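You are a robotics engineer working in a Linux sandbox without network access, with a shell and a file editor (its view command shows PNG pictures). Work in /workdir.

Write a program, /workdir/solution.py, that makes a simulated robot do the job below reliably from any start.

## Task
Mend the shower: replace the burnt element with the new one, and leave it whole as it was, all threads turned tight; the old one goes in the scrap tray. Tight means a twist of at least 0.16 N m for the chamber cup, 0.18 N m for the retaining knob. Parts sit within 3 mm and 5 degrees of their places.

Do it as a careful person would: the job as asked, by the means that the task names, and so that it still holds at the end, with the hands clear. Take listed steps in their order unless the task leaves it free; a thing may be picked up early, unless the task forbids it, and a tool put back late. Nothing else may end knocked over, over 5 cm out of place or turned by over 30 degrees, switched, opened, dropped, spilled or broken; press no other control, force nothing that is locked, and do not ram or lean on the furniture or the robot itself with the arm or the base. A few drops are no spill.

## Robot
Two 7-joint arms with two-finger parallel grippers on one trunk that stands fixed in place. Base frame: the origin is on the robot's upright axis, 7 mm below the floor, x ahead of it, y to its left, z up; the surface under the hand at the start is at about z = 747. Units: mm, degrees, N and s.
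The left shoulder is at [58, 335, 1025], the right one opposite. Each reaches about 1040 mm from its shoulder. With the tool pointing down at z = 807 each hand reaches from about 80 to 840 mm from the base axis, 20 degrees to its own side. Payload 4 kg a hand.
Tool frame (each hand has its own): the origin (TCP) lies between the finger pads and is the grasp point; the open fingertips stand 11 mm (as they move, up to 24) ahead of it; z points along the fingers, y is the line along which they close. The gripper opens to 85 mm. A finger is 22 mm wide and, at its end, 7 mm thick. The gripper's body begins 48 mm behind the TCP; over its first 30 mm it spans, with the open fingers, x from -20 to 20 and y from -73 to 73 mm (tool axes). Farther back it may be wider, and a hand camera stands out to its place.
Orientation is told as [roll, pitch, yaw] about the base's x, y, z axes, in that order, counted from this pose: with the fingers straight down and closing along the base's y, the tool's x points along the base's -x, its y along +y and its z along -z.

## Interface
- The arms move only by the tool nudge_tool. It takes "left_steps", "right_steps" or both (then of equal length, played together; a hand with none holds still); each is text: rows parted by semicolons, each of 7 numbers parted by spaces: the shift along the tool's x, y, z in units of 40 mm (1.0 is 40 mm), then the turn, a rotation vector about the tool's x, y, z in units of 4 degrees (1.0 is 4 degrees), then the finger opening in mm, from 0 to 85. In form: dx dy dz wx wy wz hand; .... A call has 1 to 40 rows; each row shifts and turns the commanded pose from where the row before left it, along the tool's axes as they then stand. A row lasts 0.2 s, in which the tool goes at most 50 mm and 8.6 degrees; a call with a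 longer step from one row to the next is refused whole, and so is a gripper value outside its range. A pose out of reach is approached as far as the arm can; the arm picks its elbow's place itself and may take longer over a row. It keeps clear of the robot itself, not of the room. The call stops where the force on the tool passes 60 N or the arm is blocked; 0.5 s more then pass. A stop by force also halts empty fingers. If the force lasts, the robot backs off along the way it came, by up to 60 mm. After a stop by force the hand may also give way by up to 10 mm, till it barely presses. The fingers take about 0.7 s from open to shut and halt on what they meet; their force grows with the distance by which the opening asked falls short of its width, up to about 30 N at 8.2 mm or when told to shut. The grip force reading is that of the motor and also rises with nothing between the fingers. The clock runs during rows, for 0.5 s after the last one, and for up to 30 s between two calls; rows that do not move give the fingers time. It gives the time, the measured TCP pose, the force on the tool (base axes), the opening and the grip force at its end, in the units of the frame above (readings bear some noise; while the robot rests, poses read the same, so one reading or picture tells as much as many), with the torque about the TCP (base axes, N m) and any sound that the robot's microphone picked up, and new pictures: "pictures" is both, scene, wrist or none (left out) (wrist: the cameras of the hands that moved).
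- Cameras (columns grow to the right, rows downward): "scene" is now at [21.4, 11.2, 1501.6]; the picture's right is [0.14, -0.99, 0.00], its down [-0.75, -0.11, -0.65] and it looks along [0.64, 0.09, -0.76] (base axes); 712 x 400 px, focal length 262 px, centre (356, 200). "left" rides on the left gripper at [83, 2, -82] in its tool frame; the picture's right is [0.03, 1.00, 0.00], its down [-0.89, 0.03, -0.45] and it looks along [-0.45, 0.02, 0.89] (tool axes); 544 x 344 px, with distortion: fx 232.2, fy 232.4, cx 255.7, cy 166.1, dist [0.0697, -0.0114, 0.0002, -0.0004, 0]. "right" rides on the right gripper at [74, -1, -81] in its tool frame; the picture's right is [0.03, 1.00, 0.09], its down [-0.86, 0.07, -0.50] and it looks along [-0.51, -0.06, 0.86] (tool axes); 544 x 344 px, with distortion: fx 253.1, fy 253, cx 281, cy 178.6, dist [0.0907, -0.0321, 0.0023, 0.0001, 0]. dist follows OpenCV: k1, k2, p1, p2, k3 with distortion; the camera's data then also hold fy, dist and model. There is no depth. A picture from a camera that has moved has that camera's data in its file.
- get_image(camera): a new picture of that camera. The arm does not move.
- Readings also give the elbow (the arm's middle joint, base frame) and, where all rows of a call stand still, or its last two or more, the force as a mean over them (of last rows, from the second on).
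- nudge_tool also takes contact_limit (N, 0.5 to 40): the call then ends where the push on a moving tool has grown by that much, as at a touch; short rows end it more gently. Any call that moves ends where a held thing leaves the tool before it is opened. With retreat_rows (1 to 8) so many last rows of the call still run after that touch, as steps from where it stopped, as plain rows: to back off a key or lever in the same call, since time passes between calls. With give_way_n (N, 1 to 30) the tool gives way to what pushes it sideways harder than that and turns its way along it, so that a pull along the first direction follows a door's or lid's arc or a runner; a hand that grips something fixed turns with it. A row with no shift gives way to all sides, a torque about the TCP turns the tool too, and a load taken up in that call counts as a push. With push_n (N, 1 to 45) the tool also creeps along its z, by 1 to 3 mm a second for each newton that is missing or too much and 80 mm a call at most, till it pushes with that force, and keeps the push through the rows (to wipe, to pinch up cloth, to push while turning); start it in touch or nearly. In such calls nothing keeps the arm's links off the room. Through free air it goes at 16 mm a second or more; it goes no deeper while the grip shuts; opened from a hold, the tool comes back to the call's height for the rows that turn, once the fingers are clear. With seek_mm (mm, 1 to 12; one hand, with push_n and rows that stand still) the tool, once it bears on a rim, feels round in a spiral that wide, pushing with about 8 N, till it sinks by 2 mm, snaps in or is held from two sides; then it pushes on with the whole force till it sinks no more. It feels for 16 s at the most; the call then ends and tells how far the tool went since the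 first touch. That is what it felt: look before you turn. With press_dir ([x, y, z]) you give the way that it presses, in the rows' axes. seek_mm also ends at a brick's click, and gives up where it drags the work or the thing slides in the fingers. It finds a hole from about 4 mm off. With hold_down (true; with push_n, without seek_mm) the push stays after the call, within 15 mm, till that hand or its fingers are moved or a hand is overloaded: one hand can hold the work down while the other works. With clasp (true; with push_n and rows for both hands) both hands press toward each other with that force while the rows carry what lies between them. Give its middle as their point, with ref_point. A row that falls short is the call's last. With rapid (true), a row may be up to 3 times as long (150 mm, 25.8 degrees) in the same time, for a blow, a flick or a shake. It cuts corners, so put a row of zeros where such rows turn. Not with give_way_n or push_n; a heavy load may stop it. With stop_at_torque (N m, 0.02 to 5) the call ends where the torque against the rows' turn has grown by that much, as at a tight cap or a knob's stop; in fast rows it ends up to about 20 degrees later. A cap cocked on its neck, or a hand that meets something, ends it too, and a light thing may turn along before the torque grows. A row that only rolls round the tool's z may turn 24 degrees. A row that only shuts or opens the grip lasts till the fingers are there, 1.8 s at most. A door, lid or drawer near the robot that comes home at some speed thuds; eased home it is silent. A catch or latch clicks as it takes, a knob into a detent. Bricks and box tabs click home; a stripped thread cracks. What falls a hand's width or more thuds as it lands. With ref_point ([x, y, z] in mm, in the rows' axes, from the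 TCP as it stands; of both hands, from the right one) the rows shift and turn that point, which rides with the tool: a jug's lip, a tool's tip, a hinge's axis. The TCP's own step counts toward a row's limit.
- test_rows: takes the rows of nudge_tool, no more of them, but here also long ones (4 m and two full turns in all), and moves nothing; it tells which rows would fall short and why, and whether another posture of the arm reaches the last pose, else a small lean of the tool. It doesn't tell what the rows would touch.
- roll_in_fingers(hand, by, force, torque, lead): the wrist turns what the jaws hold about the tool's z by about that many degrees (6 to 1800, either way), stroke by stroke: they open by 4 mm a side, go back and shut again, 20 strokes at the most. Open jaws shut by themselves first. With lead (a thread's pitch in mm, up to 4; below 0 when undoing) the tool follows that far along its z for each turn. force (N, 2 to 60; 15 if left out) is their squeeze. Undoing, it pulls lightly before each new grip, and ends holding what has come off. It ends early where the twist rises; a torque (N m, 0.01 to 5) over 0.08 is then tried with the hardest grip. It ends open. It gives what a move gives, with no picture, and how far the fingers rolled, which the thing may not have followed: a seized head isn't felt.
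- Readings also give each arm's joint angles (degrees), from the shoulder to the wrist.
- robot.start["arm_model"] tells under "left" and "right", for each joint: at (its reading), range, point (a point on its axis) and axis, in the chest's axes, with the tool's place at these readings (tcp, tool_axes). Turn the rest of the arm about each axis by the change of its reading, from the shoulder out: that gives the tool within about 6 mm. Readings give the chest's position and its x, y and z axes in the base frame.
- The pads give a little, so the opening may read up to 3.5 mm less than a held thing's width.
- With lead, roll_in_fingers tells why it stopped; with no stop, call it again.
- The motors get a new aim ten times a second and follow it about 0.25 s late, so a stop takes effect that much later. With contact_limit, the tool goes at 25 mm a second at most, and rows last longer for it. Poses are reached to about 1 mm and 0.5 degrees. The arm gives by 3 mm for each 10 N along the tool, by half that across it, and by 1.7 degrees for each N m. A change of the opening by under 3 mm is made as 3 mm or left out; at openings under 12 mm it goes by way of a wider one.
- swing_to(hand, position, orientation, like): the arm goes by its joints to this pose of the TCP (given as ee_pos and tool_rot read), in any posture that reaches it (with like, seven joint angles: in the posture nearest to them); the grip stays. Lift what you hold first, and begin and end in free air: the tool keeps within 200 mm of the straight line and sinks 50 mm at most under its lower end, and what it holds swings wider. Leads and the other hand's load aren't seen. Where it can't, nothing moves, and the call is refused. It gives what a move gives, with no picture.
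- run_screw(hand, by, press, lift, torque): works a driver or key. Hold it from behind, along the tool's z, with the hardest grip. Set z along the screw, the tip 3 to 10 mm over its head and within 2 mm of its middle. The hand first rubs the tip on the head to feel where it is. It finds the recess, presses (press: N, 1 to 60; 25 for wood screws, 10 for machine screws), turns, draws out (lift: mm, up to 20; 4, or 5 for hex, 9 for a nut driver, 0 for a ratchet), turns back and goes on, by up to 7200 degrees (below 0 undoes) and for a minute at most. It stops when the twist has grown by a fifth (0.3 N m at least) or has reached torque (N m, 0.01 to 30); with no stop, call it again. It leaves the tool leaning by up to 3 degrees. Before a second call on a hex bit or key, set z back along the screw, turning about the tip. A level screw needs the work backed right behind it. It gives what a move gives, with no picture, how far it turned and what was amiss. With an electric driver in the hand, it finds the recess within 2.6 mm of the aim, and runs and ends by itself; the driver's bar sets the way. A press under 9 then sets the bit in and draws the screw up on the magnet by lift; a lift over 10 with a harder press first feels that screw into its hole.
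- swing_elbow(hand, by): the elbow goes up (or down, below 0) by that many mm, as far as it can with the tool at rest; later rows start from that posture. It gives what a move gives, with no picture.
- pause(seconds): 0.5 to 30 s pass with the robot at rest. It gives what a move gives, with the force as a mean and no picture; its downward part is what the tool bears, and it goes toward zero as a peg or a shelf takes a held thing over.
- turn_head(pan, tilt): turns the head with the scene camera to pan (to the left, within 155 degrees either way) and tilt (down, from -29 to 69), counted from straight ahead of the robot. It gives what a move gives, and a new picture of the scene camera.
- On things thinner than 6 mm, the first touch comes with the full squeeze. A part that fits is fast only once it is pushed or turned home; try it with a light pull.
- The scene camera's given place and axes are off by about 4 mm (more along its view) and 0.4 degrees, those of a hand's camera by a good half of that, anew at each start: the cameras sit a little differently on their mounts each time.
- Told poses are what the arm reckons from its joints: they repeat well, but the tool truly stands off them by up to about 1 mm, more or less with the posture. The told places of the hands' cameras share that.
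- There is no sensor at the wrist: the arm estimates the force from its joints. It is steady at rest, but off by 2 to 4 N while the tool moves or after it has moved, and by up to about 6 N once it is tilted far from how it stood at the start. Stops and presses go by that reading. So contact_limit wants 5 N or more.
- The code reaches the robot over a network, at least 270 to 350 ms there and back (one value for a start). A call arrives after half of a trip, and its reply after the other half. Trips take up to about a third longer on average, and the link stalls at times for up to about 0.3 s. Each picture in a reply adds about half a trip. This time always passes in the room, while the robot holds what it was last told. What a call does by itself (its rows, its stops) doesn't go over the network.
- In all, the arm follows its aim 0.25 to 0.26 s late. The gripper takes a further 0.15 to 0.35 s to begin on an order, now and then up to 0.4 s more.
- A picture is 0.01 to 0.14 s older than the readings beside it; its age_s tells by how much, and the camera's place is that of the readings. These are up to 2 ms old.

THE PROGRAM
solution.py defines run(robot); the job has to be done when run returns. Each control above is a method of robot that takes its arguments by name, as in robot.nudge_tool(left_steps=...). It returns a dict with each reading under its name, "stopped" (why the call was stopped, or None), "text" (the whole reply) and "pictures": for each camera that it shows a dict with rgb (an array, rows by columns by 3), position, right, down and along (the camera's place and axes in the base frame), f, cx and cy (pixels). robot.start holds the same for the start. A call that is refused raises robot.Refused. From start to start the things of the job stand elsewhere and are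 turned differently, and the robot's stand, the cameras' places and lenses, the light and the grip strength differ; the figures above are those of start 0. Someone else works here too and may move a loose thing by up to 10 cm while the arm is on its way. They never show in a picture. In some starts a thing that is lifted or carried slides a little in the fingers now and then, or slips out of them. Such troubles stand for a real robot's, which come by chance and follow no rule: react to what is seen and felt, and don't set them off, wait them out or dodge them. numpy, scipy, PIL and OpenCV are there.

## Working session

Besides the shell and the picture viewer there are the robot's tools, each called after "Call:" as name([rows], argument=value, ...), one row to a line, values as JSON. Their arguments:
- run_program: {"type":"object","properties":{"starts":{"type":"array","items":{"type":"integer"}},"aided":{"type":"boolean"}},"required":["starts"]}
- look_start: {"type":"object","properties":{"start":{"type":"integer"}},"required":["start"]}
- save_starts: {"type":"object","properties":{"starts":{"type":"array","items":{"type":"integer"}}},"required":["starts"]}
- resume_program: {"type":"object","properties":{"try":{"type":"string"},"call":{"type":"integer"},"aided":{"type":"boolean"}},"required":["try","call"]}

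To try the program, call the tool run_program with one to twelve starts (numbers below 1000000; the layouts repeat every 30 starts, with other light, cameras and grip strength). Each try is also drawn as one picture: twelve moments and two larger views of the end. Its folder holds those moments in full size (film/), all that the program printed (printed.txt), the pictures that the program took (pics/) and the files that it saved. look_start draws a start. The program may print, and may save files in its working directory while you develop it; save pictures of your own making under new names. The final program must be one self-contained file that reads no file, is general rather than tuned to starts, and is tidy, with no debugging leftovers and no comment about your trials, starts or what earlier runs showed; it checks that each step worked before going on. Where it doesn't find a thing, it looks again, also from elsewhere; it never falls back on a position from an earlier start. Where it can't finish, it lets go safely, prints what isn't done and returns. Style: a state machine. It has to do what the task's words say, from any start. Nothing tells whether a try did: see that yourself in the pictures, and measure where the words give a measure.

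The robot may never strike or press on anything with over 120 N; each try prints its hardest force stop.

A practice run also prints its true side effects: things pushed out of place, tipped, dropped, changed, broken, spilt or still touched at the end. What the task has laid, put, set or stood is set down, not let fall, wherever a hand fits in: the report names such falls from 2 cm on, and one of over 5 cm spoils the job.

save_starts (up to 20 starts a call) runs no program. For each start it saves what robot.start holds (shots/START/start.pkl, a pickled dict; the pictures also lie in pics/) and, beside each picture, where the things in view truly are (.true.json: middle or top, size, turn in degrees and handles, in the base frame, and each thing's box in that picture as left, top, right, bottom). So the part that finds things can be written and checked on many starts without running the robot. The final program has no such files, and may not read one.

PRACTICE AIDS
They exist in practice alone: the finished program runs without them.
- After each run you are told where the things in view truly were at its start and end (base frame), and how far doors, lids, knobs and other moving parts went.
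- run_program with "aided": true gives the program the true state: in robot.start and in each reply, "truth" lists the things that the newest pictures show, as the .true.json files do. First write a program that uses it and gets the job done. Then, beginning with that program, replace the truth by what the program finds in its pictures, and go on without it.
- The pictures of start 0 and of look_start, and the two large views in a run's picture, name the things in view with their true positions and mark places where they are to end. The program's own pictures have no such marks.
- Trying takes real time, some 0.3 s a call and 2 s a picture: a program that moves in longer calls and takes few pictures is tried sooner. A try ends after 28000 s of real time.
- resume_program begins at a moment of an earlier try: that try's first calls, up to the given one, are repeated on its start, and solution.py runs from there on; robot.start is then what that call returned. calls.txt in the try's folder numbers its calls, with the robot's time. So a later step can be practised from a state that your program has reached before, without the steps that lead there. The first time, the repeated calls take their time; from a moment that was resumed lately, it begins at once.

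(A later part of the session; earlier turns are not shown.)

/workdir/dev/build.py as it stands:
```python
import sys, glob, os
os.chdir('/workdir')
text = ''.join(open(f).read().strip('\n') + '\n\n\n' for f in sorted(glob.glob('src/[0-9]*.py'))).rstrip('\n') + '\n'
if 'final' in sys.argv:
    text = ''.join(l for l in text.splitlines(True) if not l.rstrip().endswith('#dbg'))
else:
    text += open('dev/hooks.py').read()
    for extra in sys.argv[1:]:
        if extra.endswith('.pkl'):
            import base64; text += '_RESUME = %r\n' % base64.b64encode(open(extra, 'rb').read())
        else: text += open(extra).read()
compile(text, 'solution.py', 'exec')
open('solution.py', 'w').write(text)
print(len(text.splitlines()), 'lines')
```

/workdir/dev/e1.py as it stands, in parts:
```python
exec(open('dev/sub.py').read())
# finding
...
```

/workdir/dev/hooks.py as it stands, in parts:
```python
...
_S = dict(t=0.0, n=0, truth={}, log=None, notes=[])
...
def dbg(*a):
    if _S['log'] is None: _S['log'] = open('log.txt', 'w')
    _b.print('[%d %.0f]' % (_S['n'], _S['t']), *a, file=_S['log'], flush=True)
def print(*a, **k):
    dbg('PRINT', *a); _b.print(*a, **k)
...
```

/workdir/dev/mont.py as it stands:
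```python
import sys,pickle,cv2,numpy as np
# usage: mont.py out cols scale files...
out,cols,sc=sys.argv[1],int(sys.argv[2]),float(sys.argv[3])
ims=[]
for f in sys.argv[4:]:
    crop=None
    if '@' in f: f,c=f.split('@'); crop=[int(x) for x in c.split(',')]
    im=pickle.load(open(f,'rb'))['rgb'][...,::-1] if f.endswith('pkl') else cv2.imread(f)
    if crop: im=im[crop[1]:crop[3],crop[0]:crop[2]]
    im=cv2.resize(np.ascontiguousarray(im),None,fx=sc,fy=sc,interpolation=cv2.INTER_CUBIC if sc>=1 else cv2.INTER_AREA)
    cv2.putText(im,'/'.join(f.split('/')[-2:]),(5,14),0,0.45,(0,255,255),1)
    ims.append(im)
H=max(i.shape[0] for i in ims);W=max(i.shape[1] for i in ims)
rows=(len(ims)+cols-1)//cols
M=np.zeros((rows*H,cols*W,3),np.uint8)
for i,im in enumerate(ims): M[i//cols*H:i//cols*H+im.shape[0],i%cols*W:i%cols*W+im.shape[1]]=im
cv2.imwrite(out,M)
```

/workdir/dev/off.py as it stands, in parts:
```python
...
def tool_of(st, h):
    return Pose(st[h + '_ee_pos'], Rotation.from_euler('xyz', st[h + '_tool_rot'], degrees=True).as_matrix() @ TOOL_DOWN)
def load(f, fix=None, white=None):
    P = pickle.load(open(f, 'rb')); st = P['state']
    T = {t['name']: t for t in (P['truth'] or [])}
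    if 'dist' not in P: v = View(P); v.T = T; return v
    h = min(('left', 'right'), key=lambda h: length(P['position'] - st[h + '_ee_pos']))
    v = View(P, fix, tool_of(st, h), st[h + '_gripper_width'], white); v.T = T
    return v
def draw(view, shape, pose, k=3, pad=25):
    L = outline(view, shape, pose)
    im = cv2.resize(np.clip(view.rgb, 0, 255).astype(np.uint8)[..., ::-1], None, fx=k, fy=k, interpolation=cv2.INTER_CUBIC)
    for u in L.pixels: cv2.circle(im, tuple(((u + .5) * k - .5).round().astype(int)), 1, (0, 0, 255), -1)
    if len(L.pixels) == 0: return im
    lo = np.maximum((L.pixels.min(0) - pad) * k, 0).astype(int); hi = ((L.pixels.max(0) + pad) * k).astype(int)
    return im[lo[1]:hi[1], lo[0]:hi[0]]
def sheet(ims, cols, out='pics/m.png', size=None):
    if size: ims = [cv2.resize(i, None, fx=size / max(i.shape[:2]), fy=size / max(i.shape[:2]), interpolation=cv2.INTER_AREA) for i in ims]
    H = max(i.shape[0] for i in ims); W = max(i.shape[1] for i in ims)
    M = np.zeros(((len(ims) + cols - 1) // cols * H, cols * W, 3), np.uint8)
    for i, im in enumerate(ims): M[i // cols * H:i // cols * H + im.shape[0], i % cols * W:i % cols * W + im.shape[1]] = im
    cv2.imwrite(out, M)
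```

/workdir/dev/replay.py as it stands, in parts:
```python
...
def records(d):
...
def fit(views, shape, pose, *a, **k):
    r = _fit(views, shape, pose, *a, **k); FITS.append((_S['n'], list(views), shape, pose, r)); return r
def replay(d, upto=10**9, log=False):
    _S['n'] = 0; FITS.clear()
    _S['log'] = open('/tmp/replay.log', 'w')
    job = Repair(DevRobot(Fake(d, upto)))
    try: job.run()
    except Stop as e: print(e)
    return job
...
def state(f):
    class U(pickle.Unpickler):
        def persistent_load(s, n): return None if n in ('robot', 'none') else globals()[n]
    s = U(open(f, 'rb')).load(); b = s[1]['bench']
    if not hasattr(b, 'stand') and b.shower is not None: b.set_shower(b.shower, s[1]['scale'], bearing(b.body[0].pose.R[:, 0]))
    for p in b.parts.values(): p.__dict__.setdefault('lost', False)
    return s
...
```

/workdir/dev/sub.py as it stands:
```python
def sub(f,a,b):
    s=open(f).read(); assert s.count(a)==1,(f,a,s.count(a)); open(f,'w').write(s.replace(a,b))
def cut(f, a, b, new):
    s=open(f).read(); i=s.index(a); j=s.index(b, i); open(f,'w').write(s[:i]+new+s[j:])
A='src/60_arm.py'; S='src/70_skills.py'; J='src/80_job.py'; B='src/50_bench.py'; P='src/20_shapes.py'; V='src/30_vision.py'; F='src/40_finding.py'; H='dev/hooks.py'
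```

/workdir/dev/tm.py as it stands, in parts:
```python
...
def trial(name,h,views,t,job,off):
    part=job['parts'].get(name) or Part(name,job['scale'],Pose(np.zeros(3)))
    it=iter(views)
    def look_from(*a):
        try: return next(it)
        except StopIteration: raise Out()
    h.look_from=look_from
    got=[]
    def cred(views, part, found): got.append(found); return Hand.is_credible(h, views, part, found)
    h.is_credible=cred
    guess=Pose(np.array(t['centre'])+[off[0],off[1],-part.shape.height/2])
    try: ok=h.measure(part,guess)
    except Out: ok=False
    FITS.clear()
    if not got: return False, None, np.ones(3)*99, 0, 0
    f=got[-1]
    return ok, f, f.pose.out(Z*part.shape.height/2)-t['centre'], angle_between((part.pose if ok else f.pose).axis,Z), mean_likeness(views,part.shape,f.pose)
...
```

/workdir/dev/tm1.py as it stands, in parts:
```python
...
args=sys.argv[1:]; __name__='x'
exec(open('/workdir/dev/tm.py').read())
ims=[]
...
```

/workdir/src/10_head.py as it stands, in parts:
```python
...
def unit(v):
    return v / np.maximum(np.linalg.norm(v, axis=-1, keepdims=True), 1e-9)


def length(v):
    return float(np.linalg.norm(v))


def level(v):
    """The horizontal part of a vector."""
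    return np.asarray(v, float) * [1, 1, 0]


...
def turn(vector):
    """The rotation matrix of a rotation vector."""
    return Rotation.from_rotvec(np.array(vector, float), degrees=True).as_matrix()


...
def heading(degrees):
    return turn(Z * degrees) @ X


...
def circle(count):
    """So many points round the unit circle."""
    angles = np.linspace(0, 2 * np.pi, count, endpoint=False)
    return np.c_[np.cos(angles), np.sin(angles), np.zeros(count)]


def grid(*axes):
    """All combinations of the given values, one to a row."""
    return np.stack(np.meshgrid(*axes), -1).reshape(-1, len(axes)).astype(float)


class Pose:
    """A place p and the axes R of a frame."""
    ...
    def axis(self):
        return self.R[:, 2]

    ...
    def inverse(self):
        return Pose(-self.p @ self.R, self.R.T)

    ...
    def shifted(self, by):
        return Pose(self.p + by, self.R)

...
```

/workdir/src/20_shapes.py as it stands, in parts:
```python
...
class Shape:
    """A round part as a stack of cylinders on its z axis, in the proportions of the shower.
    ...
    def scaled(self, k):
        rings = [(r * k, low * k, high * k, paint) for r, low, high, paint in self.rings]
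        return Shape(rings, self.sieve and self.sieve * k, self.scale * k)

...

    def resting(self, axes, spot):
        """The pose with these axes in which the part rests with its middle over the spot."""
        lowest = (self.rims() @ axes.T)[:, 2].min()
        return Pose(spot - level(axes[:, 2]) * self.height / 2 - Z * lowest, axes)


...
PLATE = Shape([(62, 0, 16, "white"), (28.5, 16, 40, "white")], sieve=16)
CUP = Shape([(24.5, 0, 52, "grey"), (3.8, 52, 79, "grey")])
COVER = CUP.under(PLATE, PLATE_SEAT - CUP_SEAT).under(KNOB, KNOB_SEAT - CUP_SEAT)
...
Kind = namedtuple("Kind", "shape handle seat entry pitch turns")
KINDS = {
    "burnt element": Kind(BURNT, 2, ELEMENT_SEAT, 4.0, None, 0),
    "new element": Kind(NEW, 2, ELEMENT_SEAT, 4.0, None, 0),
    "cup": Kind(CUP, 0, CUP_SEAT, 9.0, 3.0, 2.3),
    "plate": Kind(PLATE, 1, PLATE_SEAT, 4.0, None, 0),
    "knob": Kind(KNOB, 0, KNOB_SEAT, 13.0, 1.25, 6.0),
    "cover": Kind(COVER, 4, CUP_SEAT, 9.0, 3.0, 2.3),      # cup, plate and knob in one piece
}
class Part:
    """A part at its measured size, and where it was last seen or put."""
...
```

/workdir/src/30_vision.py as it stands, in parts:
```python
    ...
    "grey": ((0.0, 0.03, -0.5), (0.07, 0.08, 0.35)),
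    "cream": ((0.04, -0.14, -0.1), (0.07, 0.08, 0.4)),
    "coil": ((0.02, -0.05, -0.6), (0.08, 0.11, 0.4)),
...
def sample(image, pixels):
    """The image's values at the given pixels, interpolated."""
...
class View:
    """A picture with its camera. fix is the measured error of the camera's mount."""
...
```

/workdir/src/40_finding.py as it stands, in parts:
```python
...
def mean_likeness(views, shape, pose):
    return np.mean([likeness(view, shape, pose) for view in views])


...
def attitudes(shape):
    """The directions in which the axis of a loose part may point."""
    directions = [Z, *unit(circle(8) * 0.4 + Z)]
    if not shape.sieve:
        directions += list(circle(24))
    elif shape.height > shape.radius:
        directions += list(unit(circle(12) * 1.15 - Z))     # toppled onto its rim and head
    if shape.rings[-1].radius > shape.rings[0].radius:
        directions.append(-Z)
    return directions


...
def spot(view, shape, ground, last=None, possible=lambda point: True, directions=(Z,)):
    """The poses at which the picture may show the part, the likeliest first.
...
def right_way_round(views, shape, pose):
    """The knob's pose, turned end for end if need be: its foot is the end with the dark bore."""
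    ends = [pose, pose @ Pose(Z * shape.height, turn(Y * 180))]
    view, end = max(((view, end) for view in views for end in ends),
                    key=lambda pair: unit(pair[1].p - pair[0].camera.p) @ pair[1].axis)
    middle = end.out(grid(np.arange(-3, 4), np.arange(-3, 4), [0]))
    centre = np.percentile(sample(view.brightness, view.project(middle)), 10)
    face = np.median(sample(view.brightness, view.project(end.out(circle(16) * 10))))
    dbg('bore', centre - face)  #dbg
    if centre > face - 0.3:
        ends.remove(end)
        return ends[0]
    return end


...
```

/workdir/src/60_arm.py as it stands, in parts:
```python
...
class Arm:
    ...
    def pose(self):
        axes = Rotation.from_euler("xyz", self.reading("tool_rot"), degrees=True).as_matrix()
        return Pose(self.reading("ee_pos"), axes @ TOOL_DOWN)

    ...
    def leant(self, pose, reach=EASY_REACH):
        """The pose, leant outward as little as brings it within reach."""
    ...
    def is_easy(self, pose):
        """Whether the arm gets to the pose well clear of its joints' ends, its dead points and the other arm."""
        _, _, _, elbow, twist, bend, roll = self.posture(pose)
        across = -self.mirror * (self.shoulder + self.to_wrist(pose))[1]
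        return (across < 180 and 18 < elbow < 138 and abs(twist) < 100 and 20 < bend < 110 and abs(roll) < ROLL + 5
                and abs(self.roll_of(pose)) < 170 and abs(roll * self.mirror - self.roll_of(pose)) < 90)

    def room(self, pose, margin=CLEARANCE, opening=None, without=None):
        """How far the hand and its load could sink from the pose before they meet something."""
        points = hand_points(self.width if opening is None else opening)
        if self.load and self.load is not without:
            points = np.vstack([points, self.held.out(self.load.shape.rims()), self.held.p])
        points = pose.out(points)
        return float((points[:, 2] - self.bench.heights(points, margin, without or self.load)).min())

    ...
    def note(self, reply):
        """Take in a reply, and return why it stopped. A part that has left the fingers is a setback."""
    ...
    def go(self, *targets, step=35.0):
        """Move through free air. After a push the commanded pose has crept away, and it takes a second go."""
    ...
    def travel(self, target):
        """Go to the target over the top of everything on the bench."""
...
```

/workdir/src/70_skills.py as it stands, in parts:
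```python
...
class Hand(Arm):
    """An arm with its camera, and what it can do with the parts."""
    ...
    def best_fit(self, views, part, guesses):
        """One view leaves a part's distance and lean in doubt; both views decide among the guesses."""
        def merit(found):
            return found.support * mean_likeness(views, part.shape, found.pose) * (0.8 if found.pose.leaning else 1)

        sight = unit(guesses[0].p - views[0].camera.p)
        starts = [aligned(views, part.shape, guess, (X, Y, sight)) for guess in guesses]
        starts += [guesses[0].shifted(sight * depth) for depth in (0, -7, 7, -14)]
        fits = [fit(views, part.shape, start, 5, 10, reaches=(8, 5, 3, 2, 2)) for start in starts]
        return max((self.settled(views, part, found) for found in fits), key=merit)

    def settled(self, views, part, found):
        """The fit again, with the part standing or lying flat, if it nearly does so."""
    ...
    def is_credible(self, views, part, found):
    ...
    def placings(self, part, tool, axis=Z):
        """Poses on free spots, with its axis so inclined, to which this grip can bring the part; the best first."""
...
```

```bash
cd /workdir && cat src/60_arm.py; sed -n '218,232p' runs/045_start235/calls.txt | cut -c1-200
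```

```text
# ---------------------------------------------------------------- moving

WIDE = 85.0             # the gripper's full opening
CLEARANCE = 15.0        # kept from things while travelling
LOAD_CLEARANCE = 25.0   # the same with a load, which may have slid in the fingers
TOUCH = 6.0             # N, the change of force that counts as a touch
ROLL = 150.0            # how far the wrist rolls to either side
EASY_REACH, FULL_REACH = 0.972, 0.99    # shares of the stretched arm's length


def hand_points(opening):
    """Points on the outside of the fingers, gripper, camera and wrist, in the tool's frame."""
    gap, tip = opening / 2, fingertip(opening)
    half = np.vstack([grid([-11, 0, 11], [gap, gap + 7], [tip, tip - 12]),
                      grid([-12, 0, 12], [gap, gap + 14], [tip - 25, tip - 40]),
                      grid([-20, 0, 20], [gap + 5, gap + 28], [tip - 52]),
                      grid([-24, 0, 24], [0, 25, 50, 76], [-45, -80]),
                      grid([-45, 0, 45], [0, 42], [-80, -130, -200, -310]),
                      grid([50, 80, 108], [0, 25, 48], [-62, -115])])
    return np.vstack([half, half * [1, -1, 1]])


class Arm:
    """One arm: its reach, and its moves over the bench."""

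    def __init__(self, robot, side, bench):
        self.robot, self.side, self.bench = robot, side, bench
        self.mirror = 1 if side == "left" else -1
        model = robot.start["arm_model"][side]
        chest = Pose(robot.start["chest position"], np.transpose(robot.start["chest axes"]))
        joints = chest.out(model["point"])
        self.shoulder = level(joints[0]) + Z * joints[1, 2]
        self.upper, self.fore = length(joints[3] - joints[1]), length(joints[5] - joints[3])
        self.hand = length(chest.out(model["tcp"]) - joints[5])
        self.home = self.stance(self.shoulder + [360, 90 * self.mirror, 5])
        self.reply = robot.start
        self.aim = self.pose            # the commanded pose
        self.opening = WIDE             # the commanded opening
        self.gripped = None             # the part that the fingers are round
        self.load = self.held = None    # that part while it is carried, and its pose in the tool

    def reading(self, name):
        return np.array(self.reply[f"{self.side}_{name}"], float)

    @property
    def pose(self):
        axes = Rotation.from_euler("xyz", self.reading("tool_rot"), degrees=True).as_matrix()
        return Pose(self.reading("ee_pos"), axes @ TOOL_DOWN)

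    @property
    def width(self):
        return float(self.reading("gripper_width"))

    @property
    def torque(self):
        """The torque on the tool about the vertical, in N m."""
        return float(self.reading("ft_torque")[2])

    @property
    def miss(self):
        """How far the tool is from its commanded pose, in mm or degrees."""
        off = self.aim.inverse() @ self.pose
        return max(length(off.p), length(turn_vector(off.R)))

    # ---- poses

    def stance(self, point, roll=0.0, axis=-Z):
        """The tool at the point, pointing along the axis; unrolled, its camera is on the far side."""
        upright = turn(Z * (bearing(point - self.shoulder) + 180)) @ TOOL_DOWN
        return Pose(point, turn_onto(-Z, axis) @ upright).rolled(roll)

    def roll_of(self, pose):
        return bearing(self.stance(pose.p, 0, pose.axis).R.T @ pose.R[:, 0])

    def to_wrist(self, pose):
        return pose.p - pose.axis * self.hand - self.shoulder

    def leant(self, pose, reach=EASY_REACH):
        """The pose, leant outward as little as brings it within reach."""
        about = np.cross(unit(level(pose.p - self.shoulder)), Z)
        for _ in range(120):
            if length(self.to_wrist(pose)) < reach * (self.upper + self.fore):
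                break
            pose = pose.turned(turn(about * 0.5), pose.p)
        return pose

    def posture(self, pose):
        """The joint angles that reach the pose with the elbow up."""
        reach = self.to_wrist(pose)
        cosine = (reach @ reach - self.upper ** 2 - self.fore ** 2) / (2 * self.upper * self.fore)
        elbow = np.degrees(np.arccos(np.clip(cosine, -1, 1)))
        lift = angle_between(Z, reach) - bearing(X * self.upper + heading(elbow) * self.fore)
        forearm = turn(Z * bearing(reach)) @ turn(Y * (lift + elbow))
        twist, bend, roll = Rotation.from_matrix(forearm.T @ pose.R).as_euler("ZYZ", degrees=True)
        return [-self.mirror * bearing(reach), lift, 0.0, float(elbow),
                self.mirror * float(twist), float(bend), self.mirror * wrap(float(roll) + 180)]

    def is_easy(self, pose):
        """Whether the arm gets to the pose well clear of its joints' ends, its dead points and the other arm."""
        _, _, _, elbow, twist, bend, roll = self.posture(pose)
        across = -self.mirror * (self.shoulder + self.to_wrist(pose))[1]
        return (across < 180 and 18 < elbow < 138 and abs(twist) < 100 and 20 < bend < 110 and abs(roll) < ROLL + 5
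                and abs(self.roll_of(pose)) < 170 and abs(roll * self.mirror - self.roll_of(pose)) < 90)

    def room(self, pose, margin=CLEARANCE, opening=None, without=None):
        """How far the hand and its load could sink from the pose before they meet something."""
        points = hand_points(self.width if opening is None else opening)
        if self.load and self.load is not without:
            points = np.vstack([points, self.held.out(self.load.shape.rims()), self.held.p])
        points = pose.out(points)
        return float((points[:, 2] - self.bench.heights(points, margin, without or self.load)).min())

    def cleared(self, pose, clearance=CLEARANCE):
        return pose.shifted(Z * max(clearance - self.room(pose), 0))

    # ---- moves

    def note(self, reply):
        """Take in a reply, and return why it stopped. A part that has left the fingers is a setback."""
        self.reply = reply
        self.bench.sounds += str(reply.get("heard") or "")
        stopped = reply["stopped"] or ("out of reach" if "out of reach" in reply["text"] else None)
        if stopped:
            self.aim = self.pose
        if self.load:
            self.load.pose = self.pose @ self.held
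        if self.gripped and (self.width < 10 or "left the" in (stopped or "")):
            part, self.gripped, self.load = self.gripped, None, None
            part.lost, part.mounted = True, False
            raise Setback(f"the {part.name} slipped out of the fingers")
        return stopped

    def play(self, poses, **options):
        """Run one row to each pose. Returns why the move was stopped, or None."""
        for first in range(0, len(poses), 40):
            rows, last = [], self.aim
            for pose in poses[first:first + 40]:
                step, last = last.inverse() @ pose, pose
                numbers = [*step.p / 40, *turn_vector(step.R) / 4, self.opening]
                rows.append(" ".join(f"{number:.5f}" for number in numbers))
            reply = self.robot.nudge_tool(**{f"{self.side}_steps": "; ".join(rows)}, **options)
            self.aim = last
            stopped = self.note(reply)
            if stopped:
                return stopped
        return None

    def line(self, targets, step):
        """Poses along straight lines through the targets, a row apart."""
        poses, start = [], self.aim
        for target in targets:
            count = 1 + int(max(length(target.p - start.p) / step,
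                                length(turn_vector(start.R.T @ target.R)) / 7.5))
            poses += [self.leant(start.toward(target, (k + 1) / count), FULL_REACH) for k in range(count)]
            start = poses[-1]
        return poses

    def go(self, *targets, step=35.0):
        """Move through free air. After a push the commanded pose has crept away, and it takes a second go."""
        for _ in range(3):
            stopped = self.play(self.line(targets, step))
            if stopped:
                raise Setback(f"the {self.side} arm was stopped: {stopped}")
            if self.miss > 3:
                self.play([self.aim])
            dbg('   track', self.pose.p - self.aim.p, turn_vector(self.pose.R @ self.aim.R.T))  #dbg
            if self.miss <= 3:
                self.aim = self.aim.toward(self.pose, 0.2)      # works off a lasting offset, move by move
                return
            self.aim, targets = self.pose, targets[-1:]
        raise Setback(f"the {self.side} arm fell short of its aim")

    def probe(self, target, limit=TOUCH, step=2.0):
        """Move up or down toward the target until something resists. True if something did."""
        start, way = self.aim, target.p - self.aim.p
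        if not self.play(self.line([target], step), contact_limit=limit):
            return abs(self.pose.p[2] - target.p[2]) > 3
        share = (self.pose.p - start.p) @ way / max(way @ way, 1.0)
        self.aim = self.leant(start.toward(target, share), FULL_REACH)
        return True

    def feel(self, target, step=2.0):
        """Like probe; but as the force is only estimated, a touch counts once it is felt twice in one place."""
        touched = None
        while self.probe(target, step=step):
            if touched is not None and length(self.pose.p - touched) < 2.5:
                return True
            touched = self.pose.p
        return False

    def roll(self, degrees, feed=0.0, step=22.0, **options):
        """Roll about the tool's axis while feeding along it. True if the roll was stopped."""
        shares = np.linspace(0, 1, 2 + int(abs(degrees) / step))[1:]
        poses = [self.aim.shifted(self.aim.axis * feed * k).rolled(degrees * k) for k in shares]
        return bool(self.play(poses, **options))

    def press(self, force, **options):
        """Push straight down with this force, starting in touch."""
        self.play([self.aim] * 8, push_n=force, press_dir=(-Z @ self.aim.R).tolist(), **options)
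        self.aim = self.pose

    def set_fingers(self, opening):
        self.opening = float(np.clip(opening, 0, WIDE))
        self.play([self.aim])

    def travel(self, target):
        """Go to the target over the top of everything on the bench."""
        start = self.aim
        ends = np.array([[*pose.p, *pose.axis, self.roll_of(pose)] for pose in (start, target)])
        turning = np.hypot(ends[1, 6] - ends[0, 6], angle_between(start.axis, target.axis))
        count = 2 + int(max(length(target.p - start.p) / 34, turning / 6.5))
        way = [self.stance(row[:3], row[6], unit(row[3:6])) for row in np.linspace(*ends, count)]
        lowest = max(pose.p[2] - self.room(pose) for pose in way) + (LOAD_CLEARANCE if self.load else CLEARANCE)
        self.go(*[pose.shifted(Z * max(lowest - pose.p[2], 0)) for pose in way], target)

    def swing_home(self):
        """Go home by the joints, well above the bench. That also restores the arm's elbow-up posture."""
        below = self.home.p[2] - self.pose.p[2]
        if below > 30:
            self.go(self.aim.shifted(Z * below))
        angles = Rotation.from_matrix(self.home.R @ TOOL_DOWN).as_euler("xyz", degrees=True)
        self.note(self.robot.swing_to(hand=self.side, position=self.home.p.tolist(),
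                                      orientation=angles.tolist(), like=self.posture(self.home)))
        self.aim = self.home

    @property
    def at_home(self):
        return length(self.pose.p - self.home.p) < 10

    def go_home(self):
        if not self.at_home:
            self.travel(self.home)


218 567.9 s nudge_tool
219 571.8 s nudge_tool
220 573.6 s nudge_tool
221 575.2 s nudge_tool
222 576.6 s nudge_tool
223 579.6 s nudge_tool
224 581.2 s nudge_tool
225 581.5 s get_image
226 586.3 s nudge_tool
227 590.3 s nudge_tool
228 590.6 s get_image
229 593.9 s nudge_tool
230 594.2 s get_image
231 599.7 s nudge_tool
232 600.0 s get_image
```

```bash
cd /workdir && P=runs/045_start235/pics; python3 dev/mont.py pics/m.png 3 0.9 $P/225_left.png $P/227_left.png $P/310_left.png $P/313_left.png $P/345_right.png $P/347_right.png
```

```text
(no output)
```

View /workdir/pics/m.png

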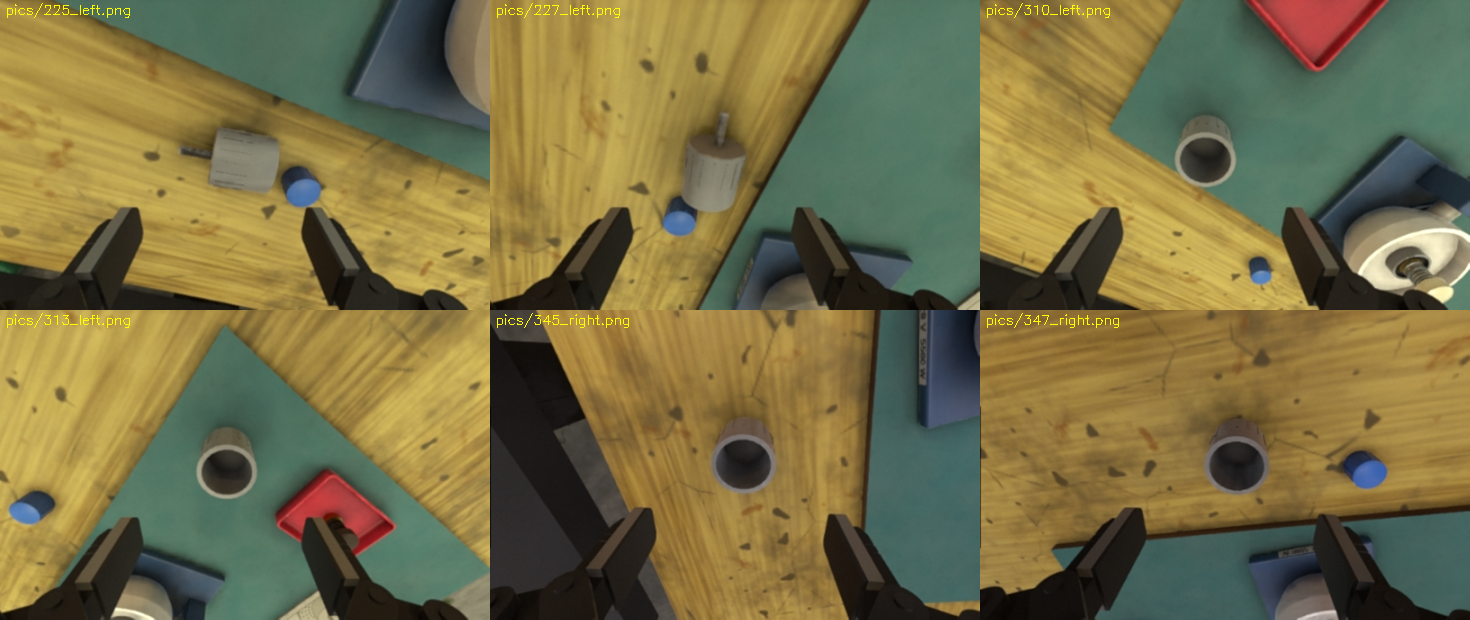

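```bash
cd /workdir && cp -r src /tmp/src_final1 && cat > /tmp/e.py <<'EOF'
exec(open('dev/sub.py').read())
sub(P, 'CUP = Shape([(24.5, 0, 52, "grey"), (3.8, 52, 79, "grey")])', 'CUP = Shape([(24.5, 0, 52, "grey"), (20, -0.1, 1, "mouth"), (3.8, 52, 79, "grey")])')
sub(P, 'Kind(COVER, 4,', 'Kind(COVER, -1,')
sub(P, '''    def resting(self, axes, spot):''', '''    def flipped(self, pose):
        """The pose turned end for end, so that the widest ring stays where it is."""
        widest = max(self.rings)
        return pose @ Pose(Z * (widest.low + widest.high), turn(Y * 180))

    def resting(self, axes, spot):''')
sub(F, "ends = [pose, pose @ Pose(Z * shape.height, turn(Y * 180))]", "ends = [pose, shape.flipped(pose)]")
sub(F, '''    if not shape.sieve:
        directions += list(circle(24))
    elif shape.height > shape.radius:
        directions += list(unit(circle(12) * 1.15 - Z))     # toppled onto its rim and head
    if shape.rings[-1].radius > shape.rings[0].radius:
        directions.append(-Z)
''', '''    if not shape.sieve:
        directions += [*circle(24), -Z]
    if shape.height > shape.radius > shape.rings[-1].radius:
        directions += list(unit(circle(12) * 1.15 - Z))     # toppled onto its rim and head
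''')
sub(S, '''        sight = unit(guesses[0].p - views[0].camera.p)
''', '''        def fitted(start):
            return self.settled(views, part, fit(views, part.shape, start, 5, 10, reaches=(8, 5, 3, 2, 2)))

        sight = unit(guesses[0].p - views[0].camera.p)
''')
sub(S, '''        fits = [fit(views, part.shape, start, 5, 10, reaches=(8, 5, 3, 2, 2)) for start in starts]
        return max((self.settled(views, part, found) for found in fits), key=merit)
''', '''        if part.name == "cup":      # its colour doesn't tell its ends apart
            starts += [part.shape.flipped(start) for start in starts]
        return max(map(fitted, starts), key=merit)
''')
EOF
python3 /tmp/e.py && cat > dev/tc.py <<'EOF'
exec(open('/workdir/dev/replay.py').read())
import json
D='runs/045_start235'; R='runs/046_start235'
job=state(R+'/state_180.pkl')[1]
rec=records(R); st=rec[0][2]
def mount(side):
    p=st['pictures'][side]
    return tool_of(st,side).inverse() @ Pose(p['position'], np.array([p['right'],p['down'],p['along']]).T)
def pic(n):
    side=n.split('_')[1]; h=[h for h in job['hands'] if h.side==side][0]
    p=json.load(open(f'{D}/pics/{n}.json')); p['rgb']=cv2.imread(f'{D}/pics/{n}.png')[...,::-1]
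    cam=Pose(p['position'], np.array([p['right'],p['down'],p['along']]).T)
    return h, View(p,h.fix,cam @ mount(side).inverse(),85,h.white)
_S['log']=sys.stdout
ims=[]
b=job['bench']
for p in b.parts.values(): p.lost=p.name!='burnt element'
for pair in (('225_left','227_left'),('227_left','225_left'),('310_left','313_left'),('345_right','347_right'),('347_right','349_right')):
    (h,v0),(_,v1)=map(pic,pair)
    part=b.parts['cup']=Part('cup',job['scale'],Pose(np.zeros(3))); part.lost=True
    t0=time.time()
    seen=b.spot(v0,part,None,lambda p: length(level(p-b.shower.p))>100)
    print(pair,'spot',[(g.p.round(),g.axis.round(1)) for g in seen][:3])
    if not seen: continue
    f=h.best_fit([v0,v1],part,seen); print(h.is_credible([v0,v1],part,f),'%.1f s'%(time.time()-t0), 'mat', b.mat.top)
    ims+=[draw(v,part.shape,f.pose) for v in (v0,v1)]
sheet(ims,5,size=280)
EOF
python3 dev/tc.py 2>&1 | grep -v PRINT | cut -c1-330
```

```text
Traceback (most recent call last):
  File "/workdir/dev/tc.py", line 4, in <module>
    job=state(R+'/state_180.pkl')[1]
        ~~~~~^^^^^^^^^^^^^^^^^^^^
  File "<string>", line 49, in state
AttributeError: Can't get attribute 'Refused' on <module '__main__' from '/workdir/dev/tc.py'>
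```

View /workdir/pics/m.png

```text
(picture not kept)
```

```bash
cd /workdir && (grep -q '^class Refused' dev/replay.py || echo 'class Refused(Exception): pass' >> dev/replay.py); diff -r /tmp/src_final1 src | head -60; python3 dev/tc.py 2>&1 | grep -v PRINT | cut -c1-330
```

```text
diff -r /tmp/src_final1/20_shapes.py src/20_shapes.py
51a52,56
>     def flipped(self, pose):
>         """The pose turned end for end, so that the widest ring stays where it is."""
>         widest = max(self.rings)
>         return pose @ Pose(Z * (widest.low + widest.high), turn(Y * 180))
> 
64c69
< CUP = Shape([(24.5, 0, 52, "grey"), (3.8, 52, 79, "grey")])
---
> CUP = Shape([(24.5, 0, 52, "grey"), (20, -0.1, 1, "mouth"), (3.8, 52, 79, "grey")])
81c86
<     "cover": Kind(COVER, 4, CUP_SEAT, 9.0, 3.0, 2.3),      # cup, plate and knob in one piece
---
>     "cover": Kind(COVER, -1, CUP_SEAT, 9.0, 3.0, 2.3),      # cup, plate and knob in one piece
diff -r /tmp/src_final1/40_finding.py src/40_finding.py
54,55c54,55
<         directions += list(circle(24))
<     elif shape.height > shape.radius:
---
>         directions += [*circle(24), -Z]
>     if shape.height > shape.radius > shape.rings[-1].radius:
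57,58d56
<     if shape.rings[-1].radius > shape.rings[0].radius:
<         directions.append(-Z)
112c110
<     ends = [pose, pose @ Pose(Z * shape.height, turn(Y * 180))]
---
>     ends = [pose, shape.flipped(pose)]
diff -r /tmp/src_final1/70_skills.py src/70_skills.py
163a164,166
>         def fitted(start):
>             return self.settled(views, part, fit(views, part.shape, start, 5, 10, reaches=(8, 5, 3, 2, 2)))
> 
167,168c170,172
<         fits = [fit(views, part.shape, start, 5, 10, reaches=(8, 5, 3, 2, 2)) for start in starts]
<         return max((self.settled(views, part, found) for found in fits), key=merit)
---
>         if part.name == "cup":      # its colour doesn't tell its ends apart
>             starts += [part.shape.flipped(start) for start in starts]
>         return max(map(fitted, starts), key=merit)
('225_left', '227_left') spot [(array([495.,  61., 760.]), array([-0.1,  1. , -0. ])), (array([489.,  89., 745.]), array([0.3, 0. , 1. ]))]
[0 0] measure cup [491.7   99.68 761.01] [-0.11  0.99  0.  ] sup 0.77 holes 0 [0.7, 0.56] 
True 2.5 s mat 748.2170185619602
('227_left', '225_left') spot [(array([490., 112., 764.]), array([ 0.1, -1. , -0.1])), (array([492.,  74., 737.]), array([0. , 0.3, 0.9])), (array([490.,  89., 736.]), array([ 0.1, -0.1,  1. ]))]
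[0 0] measure cup [491.68  99.69 761.01] [-0.11  0.99  0.  ] sup 0.79 holes 0 [0.56, 0.7] 
True 3.0 s mat 748.2170185619602
('310_left', '313_left') spot [(array([620., 220., 762.]), array([-0.1,  0. ,  1. ])), (array([599., 208., 801.]), array([ 0.5,  0.3, -0.8]))]
[0 0] measure cup [622.   222.35 788.27] [ 0.  0. -1.] sup 0.85 holes 0 [0.62, 0.49] 
True 2.5 s mat 748.2170185619602
('345_right', '347_right') spot []
('347_right', '349_right') spot []
```

View /workdir/pics/m.png

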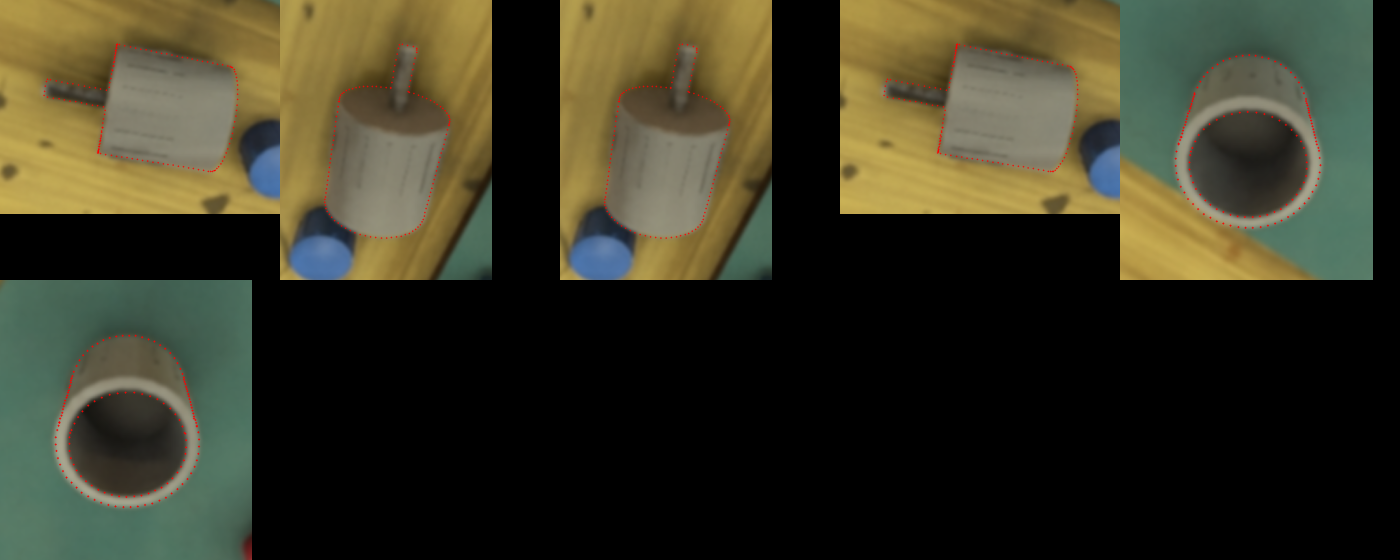

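```bash
cd /workdir && cat > /tmp/t2.py <<'EOF'
src=open('/workdir/dev/tc.py').read(); exec(src[:src.index('for pair in')])
for n,(x,y) in (('310_left',(250,178)),('313_left',(252,180)),('345_right',(283,172)),('347_right',(286,172))):
    h,v=pic(n); pts=np.array([x,y])+grid(np.arange(-17,18,2),np.arange(-15,16,2))
    print(n,[np.percentile(sample(t,pts),[10,50,90]) for t in (v.redness,v.blueness,v.brightness)])
(h,v0),(_,v1)=map(pic,('225_left','227_left'))
part=b.parts['cup']=Part('cup',job['scale'],Pose(np.zeros(3))); part.lost=True
f=h.best_fit([v0,v1],part,b.spot(v0,part,None))
g=h.settled([v0,v1],part,fit([v0,v1],part.shape,part.shape.flipped(f.pose),5,10,reaches=(8,5,3,2,2)))
for k in (f,g): print(k.support, mean_likeness([v0,v1],part.shape,k.pose))
EOF
python3 /tmp/t2.py | grep -v PRINT
```

```text
310_left [array([-0.03,  0.01,  0.03]), array([-0.  ,  0.04,  0.09]), array([-1.64, -1.38, -1.11])]
313_left [array([-0.  ,  0.02,  0.08]), array([-0.08,  0.01,  0.05]), array([-1.8 , -1.46, -1.2 ])]
345_right [array([-0.01,  0.02,  0.06]), array([-0.07,  0.02,  0.07]), array([-1.83, -1.58, -1.39])]
347_right [array([-0.03,  0.  ,  0.04]), array([-0.01,  0.04,  0.1 ]), array([-1.82, -1.6 , -1.41])]
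0.7727272727272727 0.631133265216435
0.5860058309037901 0.6877163868046963
```

```bash
cd /workdir && cat > /tmp/e.py <<'EOF'
exec(open('dev/sub.py').read())
sub(V, '''    "cream": (''', '''    "hollow": ((0.02, 0.02, -1.5), (0.08, 0.1, 0.4)),
    "cream": (''')
sub(P, '"mouth"', '"hollow"')
EOF
python3 /tmp/e.py; python3 dev/tc.py 2>&1 | grep -v PRINT | cut -c1-250; dev/tma '031_*' '032_*' 'cup,cover'
```

```text
('225_left', '227_left') spot [(array([495.,  61., 760.]), array([-0.1,  1. , -0. ])), (array([489.,  89., 745.]), array([0.3, 0. , 1. ]))]
[0 0] measure cup [491.7   99.68 761.01] [-0.11  0.99  0.  ] sup 0.77 holes 0 [0.7, 0.56] 
True 2.7 s mat 748.2170185619602
('227_left', '225_left') spot [(array([492.,  74., 737.]), array([0. , 0.3, 0.9])), (array([490.,  89., 736.]), array([ 0.1, -0.1,  1. ])), (array([497.,  52., 769.]), array([-0.1,  1. , -0.1]))]
[0 0] measure cup [491.68  99.7  761.  ] [-0.11  0.99  0.  ] sup 0.78 holes 0 [0.56, 0.7] 
True 2.9 s mat 748.2170185619602
('310_left', '313_left') spot [(array([623., 223., 829.]), array([-0., -0., -1.]))]
[0 0] measure cup [622.   222.36 788.28] [ 0.  0. -1.] sup 0.86 holes 0 [0.63, 0.57] 
True 2.3 s mat 748.2170185619602
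('345_right', '347_right') spot [(array([ 419., -109.,  789.]), array([-0. , -0.5, -0.9])), (array([423., -97., 808.]), array([-0., -0., -1.]))]
[0 0] measure cup [ 421.13 -111.    773.95] [-0.05 -0.33 -0.94] sup 0.60 holes 0 [0.63, 0.42] 
True 2.4 s mat 748.2170185619602
('347_right', '349_right') spot [(array([ 436., -100.,  790.]), array([ 0.5, -0.1, -0.8])), (array([424., -97., 807.]), array([ 0., -0., -1.]))]
[0 0] measure cup [ 444.59 -103.68  769.73] [ 0.46 -0.2  -0.87] sup 0.52 holes 0 [0.63, 0.67] 
False 2.2 s mat 748.2170185619602
031_start133 192 cup 0 sup 0.47 like 0.54 err [-0.4  0.3 -4.9] tilt 85/24
031_start136 340 cup 1 sup 0.94 like 0.61 err [  0.4  -1.2 -26.4] tilt 180/0
031_start137 244 cup 1 sup 0.84 like 0.65 err [  0.    0.5 -27. ] tilt 180/0
031_start138 214 cup 1 sup 0.95 like 0.72 err [  0.4   0.1 -25.6] tilt 180/0
031_start138 311 cup 1 sup 0.93 like 0.67 err [  0.2   0.7 -26. ] tilt 180/0
14 cases 2.4 s each {'cup': (14, array([0.47, 0.68, 0.8 ]))}
032_start140 207 cup 1 sup 0.76 like 0.67 err [  0.7  -0.2 -27.8] tilt 180/0
032_start140 223 cup 1 sup 0.89 like 0.68 err [  0.3   0.1 -26.2] tilt 180/0
032_start141 420 cup 1 sup 0.97 like 0.71 err [  0.5  -0.8 -28.1] tilt 180/0
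032_start145 228 cup 1 sup 0.80 like 0.66 err [  1.3   0.3 -26.5] tilt 180/0
032_start149 171 cup 0 sup 0.49 like 0.45 err [  0.3   1.4 -17.4] tilt 180/0
032_start149 175 cup 1 sup 0.71 like 0.40 err [  0.2  -0.2 -27.5] tilt 180/0
10 cases 2.3 s each {'cup': (10, array([0.49, 0.69, 0.88]))}
```

```bash
cd /workdir && python3 - <<'EOF'
exec(open('dev/sub.py').read())
sub('dev/tm.py', "    it=iter(views)\n", "    part.shape=KINDS[name].shape.scaled(job['scale'])\n    it=iter(views)\n")
EOF
cp pics/m.png pics/m2.png; dev/tma '031_*' '032_*' 'cup,cover'; dev/tma '02[1-3]_*' '01[5-9]_*' 'cup,cover'
```

```text
031_start133 192 cup 0 sup 0.46 like 0.52 err [  5.7 -11.8   7. ] tilt 0/24
14 cases 2.2 s each {'cup': (14, array([0.46, 0.67, 0.77]))}
032_start149 171 cup 0 sup 0.47 like 0.44 err [-2.5 -0.4 10.2] tilt 34/0
10 cases 2.2 s each {'cup': (10, array([0.47, 0.67, 0.88]))}
12 cases 2.0 s each {'cup': (12, array([0.76, 0.81, 0.94]))}
runs/019_start1 unreadable FileNotFoundError(2, 'No such file or directory')
runs/019_start4 unreadable FileNotFoundError(2, 'No such file or directory')
Traceback (most recent call last):
  File "/workdir/dev/tm.py", line 48, in <module>
    print(N,'cases %.1f s each'%(T/N), {k:(len(v),np.percentile(v,[0,10,50])) for k,v in S.items()})
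                                 ~^~
ZeroDivisionError: division by zero
```

View /workdir/pics/m2.png

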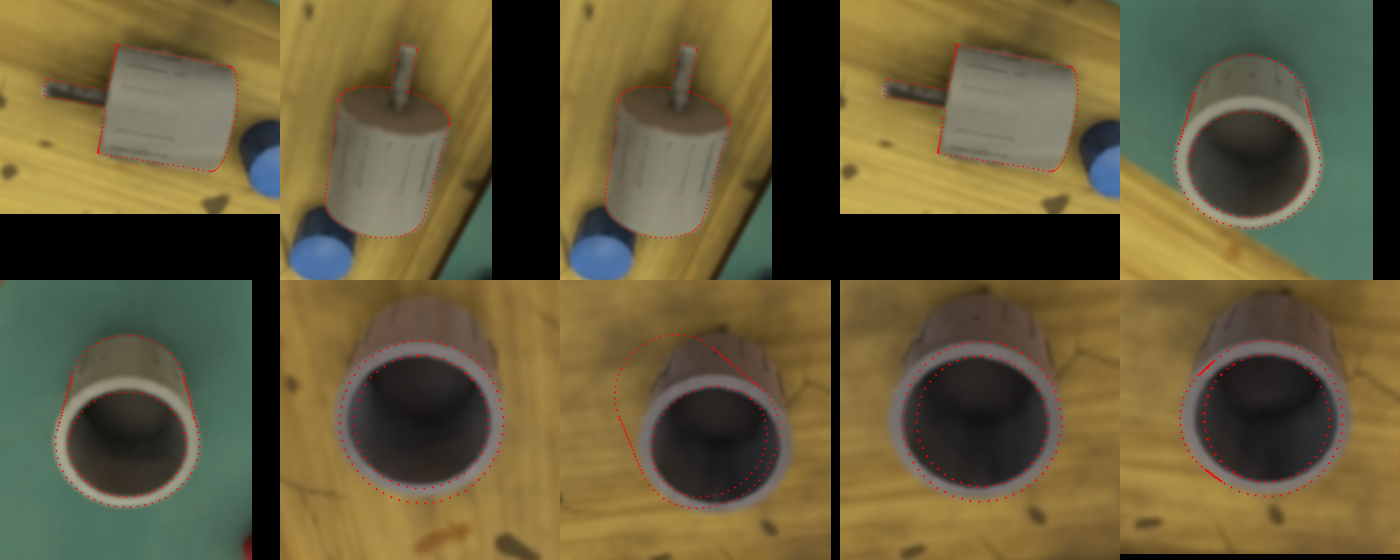

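```bash
cd /workdir && nproc && dev/tma '031_*' '032_*' | cut -c1-420
```

```text
2
031_start133 192 cup 0 sup 0.46 like 0.52 err [  5.7 -11.8   7. ] tilt 0/24
91 cases 1.5 s each {'new element': (40, array([0.64, 0.74, 0.79])), 'knob': (17, array([0.7 , 0.71, 0.75])), 'cup': (14, array([0.46, 0.67, 0.77])), 'plate': (8, array([0.87, 0.9 , 0.94])), 'burnt element': (12, array([0.59, 0.62, 0.67]))}
032_start141 243 burnt element 1 sup 0.57 like 0.49 err [-0.  -0.4  1.8] tilt 96/107
032_start143 137 burnt element 1 sup 0.96 like 0.48 err [-0.6  1.2 -5.8] tilt 0/0
032_start149 171 cup 0 sup 0.47 like 0.44 err [-2.5 -0.4 10.2] tilt 34/0
71 cases 1.5 s each {'new element': (36, array([0.71, 0.75, 0.8 ])), 'cup': (10, array([0.47, 0.67, 0.88])), 'plate': (5, array([0.85, 0.86, 0.88])), 'knob': (9, array([0.65, 0.68, 0.83])), 'burnt element': (11, array([0.57, 0.68, 0.79]))}
```

```bash
cd /workdir && python3 - <<'EOF'
exec(open('dev/sub.py').read())
sub(S, "            return found.support * mean_likeness(views, part.shape, found.pose) * (0.8 if found.pose.leaning else 1)\n",
"            odds = 0.7 if found.pose.leaning else 1\n            return odds * found.support ** 2 * mean_likeness(views, part.shape, found.pose)\n")
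EOF
python3 dev/tc.py 2>&1 | grep measure | cut -c1-250; dev/tma '031_*' '032_*' | cut -c1-420
```

```text
[0 0] measure cup [491.7   99.68 761.01] [-0.11  0.99  0.  ] sup 0.77 holes 0 [0.7, 0.56] 
[0 0] measure cup [491.68  99.7  761.  ] [-0.11  0.99  0.  ] sup 0.78 holes 0 [0.56, 0.7] 
[0 0] measure cup [622.   222.36 788.28] [ 0.  0. -1.] sup 0.86 holes 0 [0.63, 0.57] 
[0 0] measure cup [ 421.13 -111.    773.95] [-0.05 -0.33 -0.94] sup 0.60 holes 0 [0.63, 0.42] 
[0 0] measure cup [424.64 -97.04 766.86] [ 0.  0. -1.] sup 0.51 holes 0 [0.46, 0.5] 
031_start133 192 cup 0 sup 0.46 like 0.52 err [  5.7 -11.8   7. ] tilt 0/24
91 cases 1.6 s each {'new element': (40, array([0.64, 0.74, 0.79])), 'knob': (17, array([0.7 , 0.71, 0.75])), 'cup': (14, array([0.46, 0.68, 0.77])), 'plate': (8, array([0.87, 0.9 , 0.94])), 'burnt element': (12, array([0.59, 0.62, 0.67]))}
032_start141 243 burnt element 1 sup 0.57 like 0.49 err [-0.  -0.4  1.8] tilt 96/107
032_start143 137 burnt element 1 sup 0.96 like 0.48 err [-0.6  1.2 -5.8] tilt 0/0
032_start149 171 cup 0 sup 0.47 like 0.44 err [-2.5 -0.4 10.2] tilt 34/0
71 cases 1.5 s each {'new element': (36, array([0.71, 0.75, 0.8 ])), 'cup': (10, array([0.47, 0.67, 0.88])), 'plate': (5, array([0.85, 0.86, 0.88])), 'knob': (9, array([0.65, 0.68, 0.83])), 'burnt element': (11, array([0.57, 0.68, 0.79]))}
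```

```bash
cd /workdir && python3 - <<'EOF'
exec(open('dev/sub.py').read())
sub(S, "            odds = 0.7 if found.pose.leaning else 1\n            return odds * found.support ** 2 * mean_likeness(views, part.shape, found.pose)\n", "            return found.support * mean_likeness(views, part.shape, found.pose) * (0.8 if found.pose.leaning else 1)\n")
EOF
cat > dev/x_dropcup.py <<'EOF'

_put = Hand.put_aside
_D = dict(n=0)
def _dput(self):
    part = self.load
    if part.name != 'cup' or _D['n']: return _put(self)
    _D['n'] += 1
    rng = np.random.default_rng(int(abs(self.robot.start['left_ee_pos'][0] * 1000 + self.robot.start['right_ee_pos'][1] * 10)))
    pose = next(self.placings(part, self.pose))
    tool = self.leant((pose @ self.held.inverse()).shifted(Z * rng.uniform(45, 90)))
    self.travel(tool)
    tilts = [tool @ Pose(np.zeros(3), turn(heading(a) * rng.uniform(25, 50))) for a in rng.uniform(0, 360, 30)]
    self.go(next(t for t in tilts if self.is_easy(t) and self.room(t) > 10))
    self.robot.nudge_tool(**{self.side + '_steps': '0 0 0 0 0 0 85'})
    self.robot.pause(seconds=1)
    reply = dict(self.robot.nudge_tool(**{self.side + '_steps': '0 0 0 0 0 0 0'}))
    reply['stopped'] = 'the held thing left the tool'
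    dbg('PRINT forced: drop', part.name)
    return self.note(reply)
Hand.put_aside = _dput
def dbg_yaw(h): pass
def dbg_hold(h): pass
EOF
python3 dev/build.py dev/x_dropcup.py; grep -l 'The cup took' runs/04[345]_*/printed.txt runs/03[67]_*/printed.txt | sed 's/.*start//;s/\/.*//' | tr '\n' ' '; df -h /workdir | tail -1
```

```text
1993 lines
198 205 209 210 215 216 217 219 220 222 223 226 228 229 230 231 236 180 184 186 189 191 193 194 196 199 200 201 /dev/vda        252G  5.0G   77G   7% /
```

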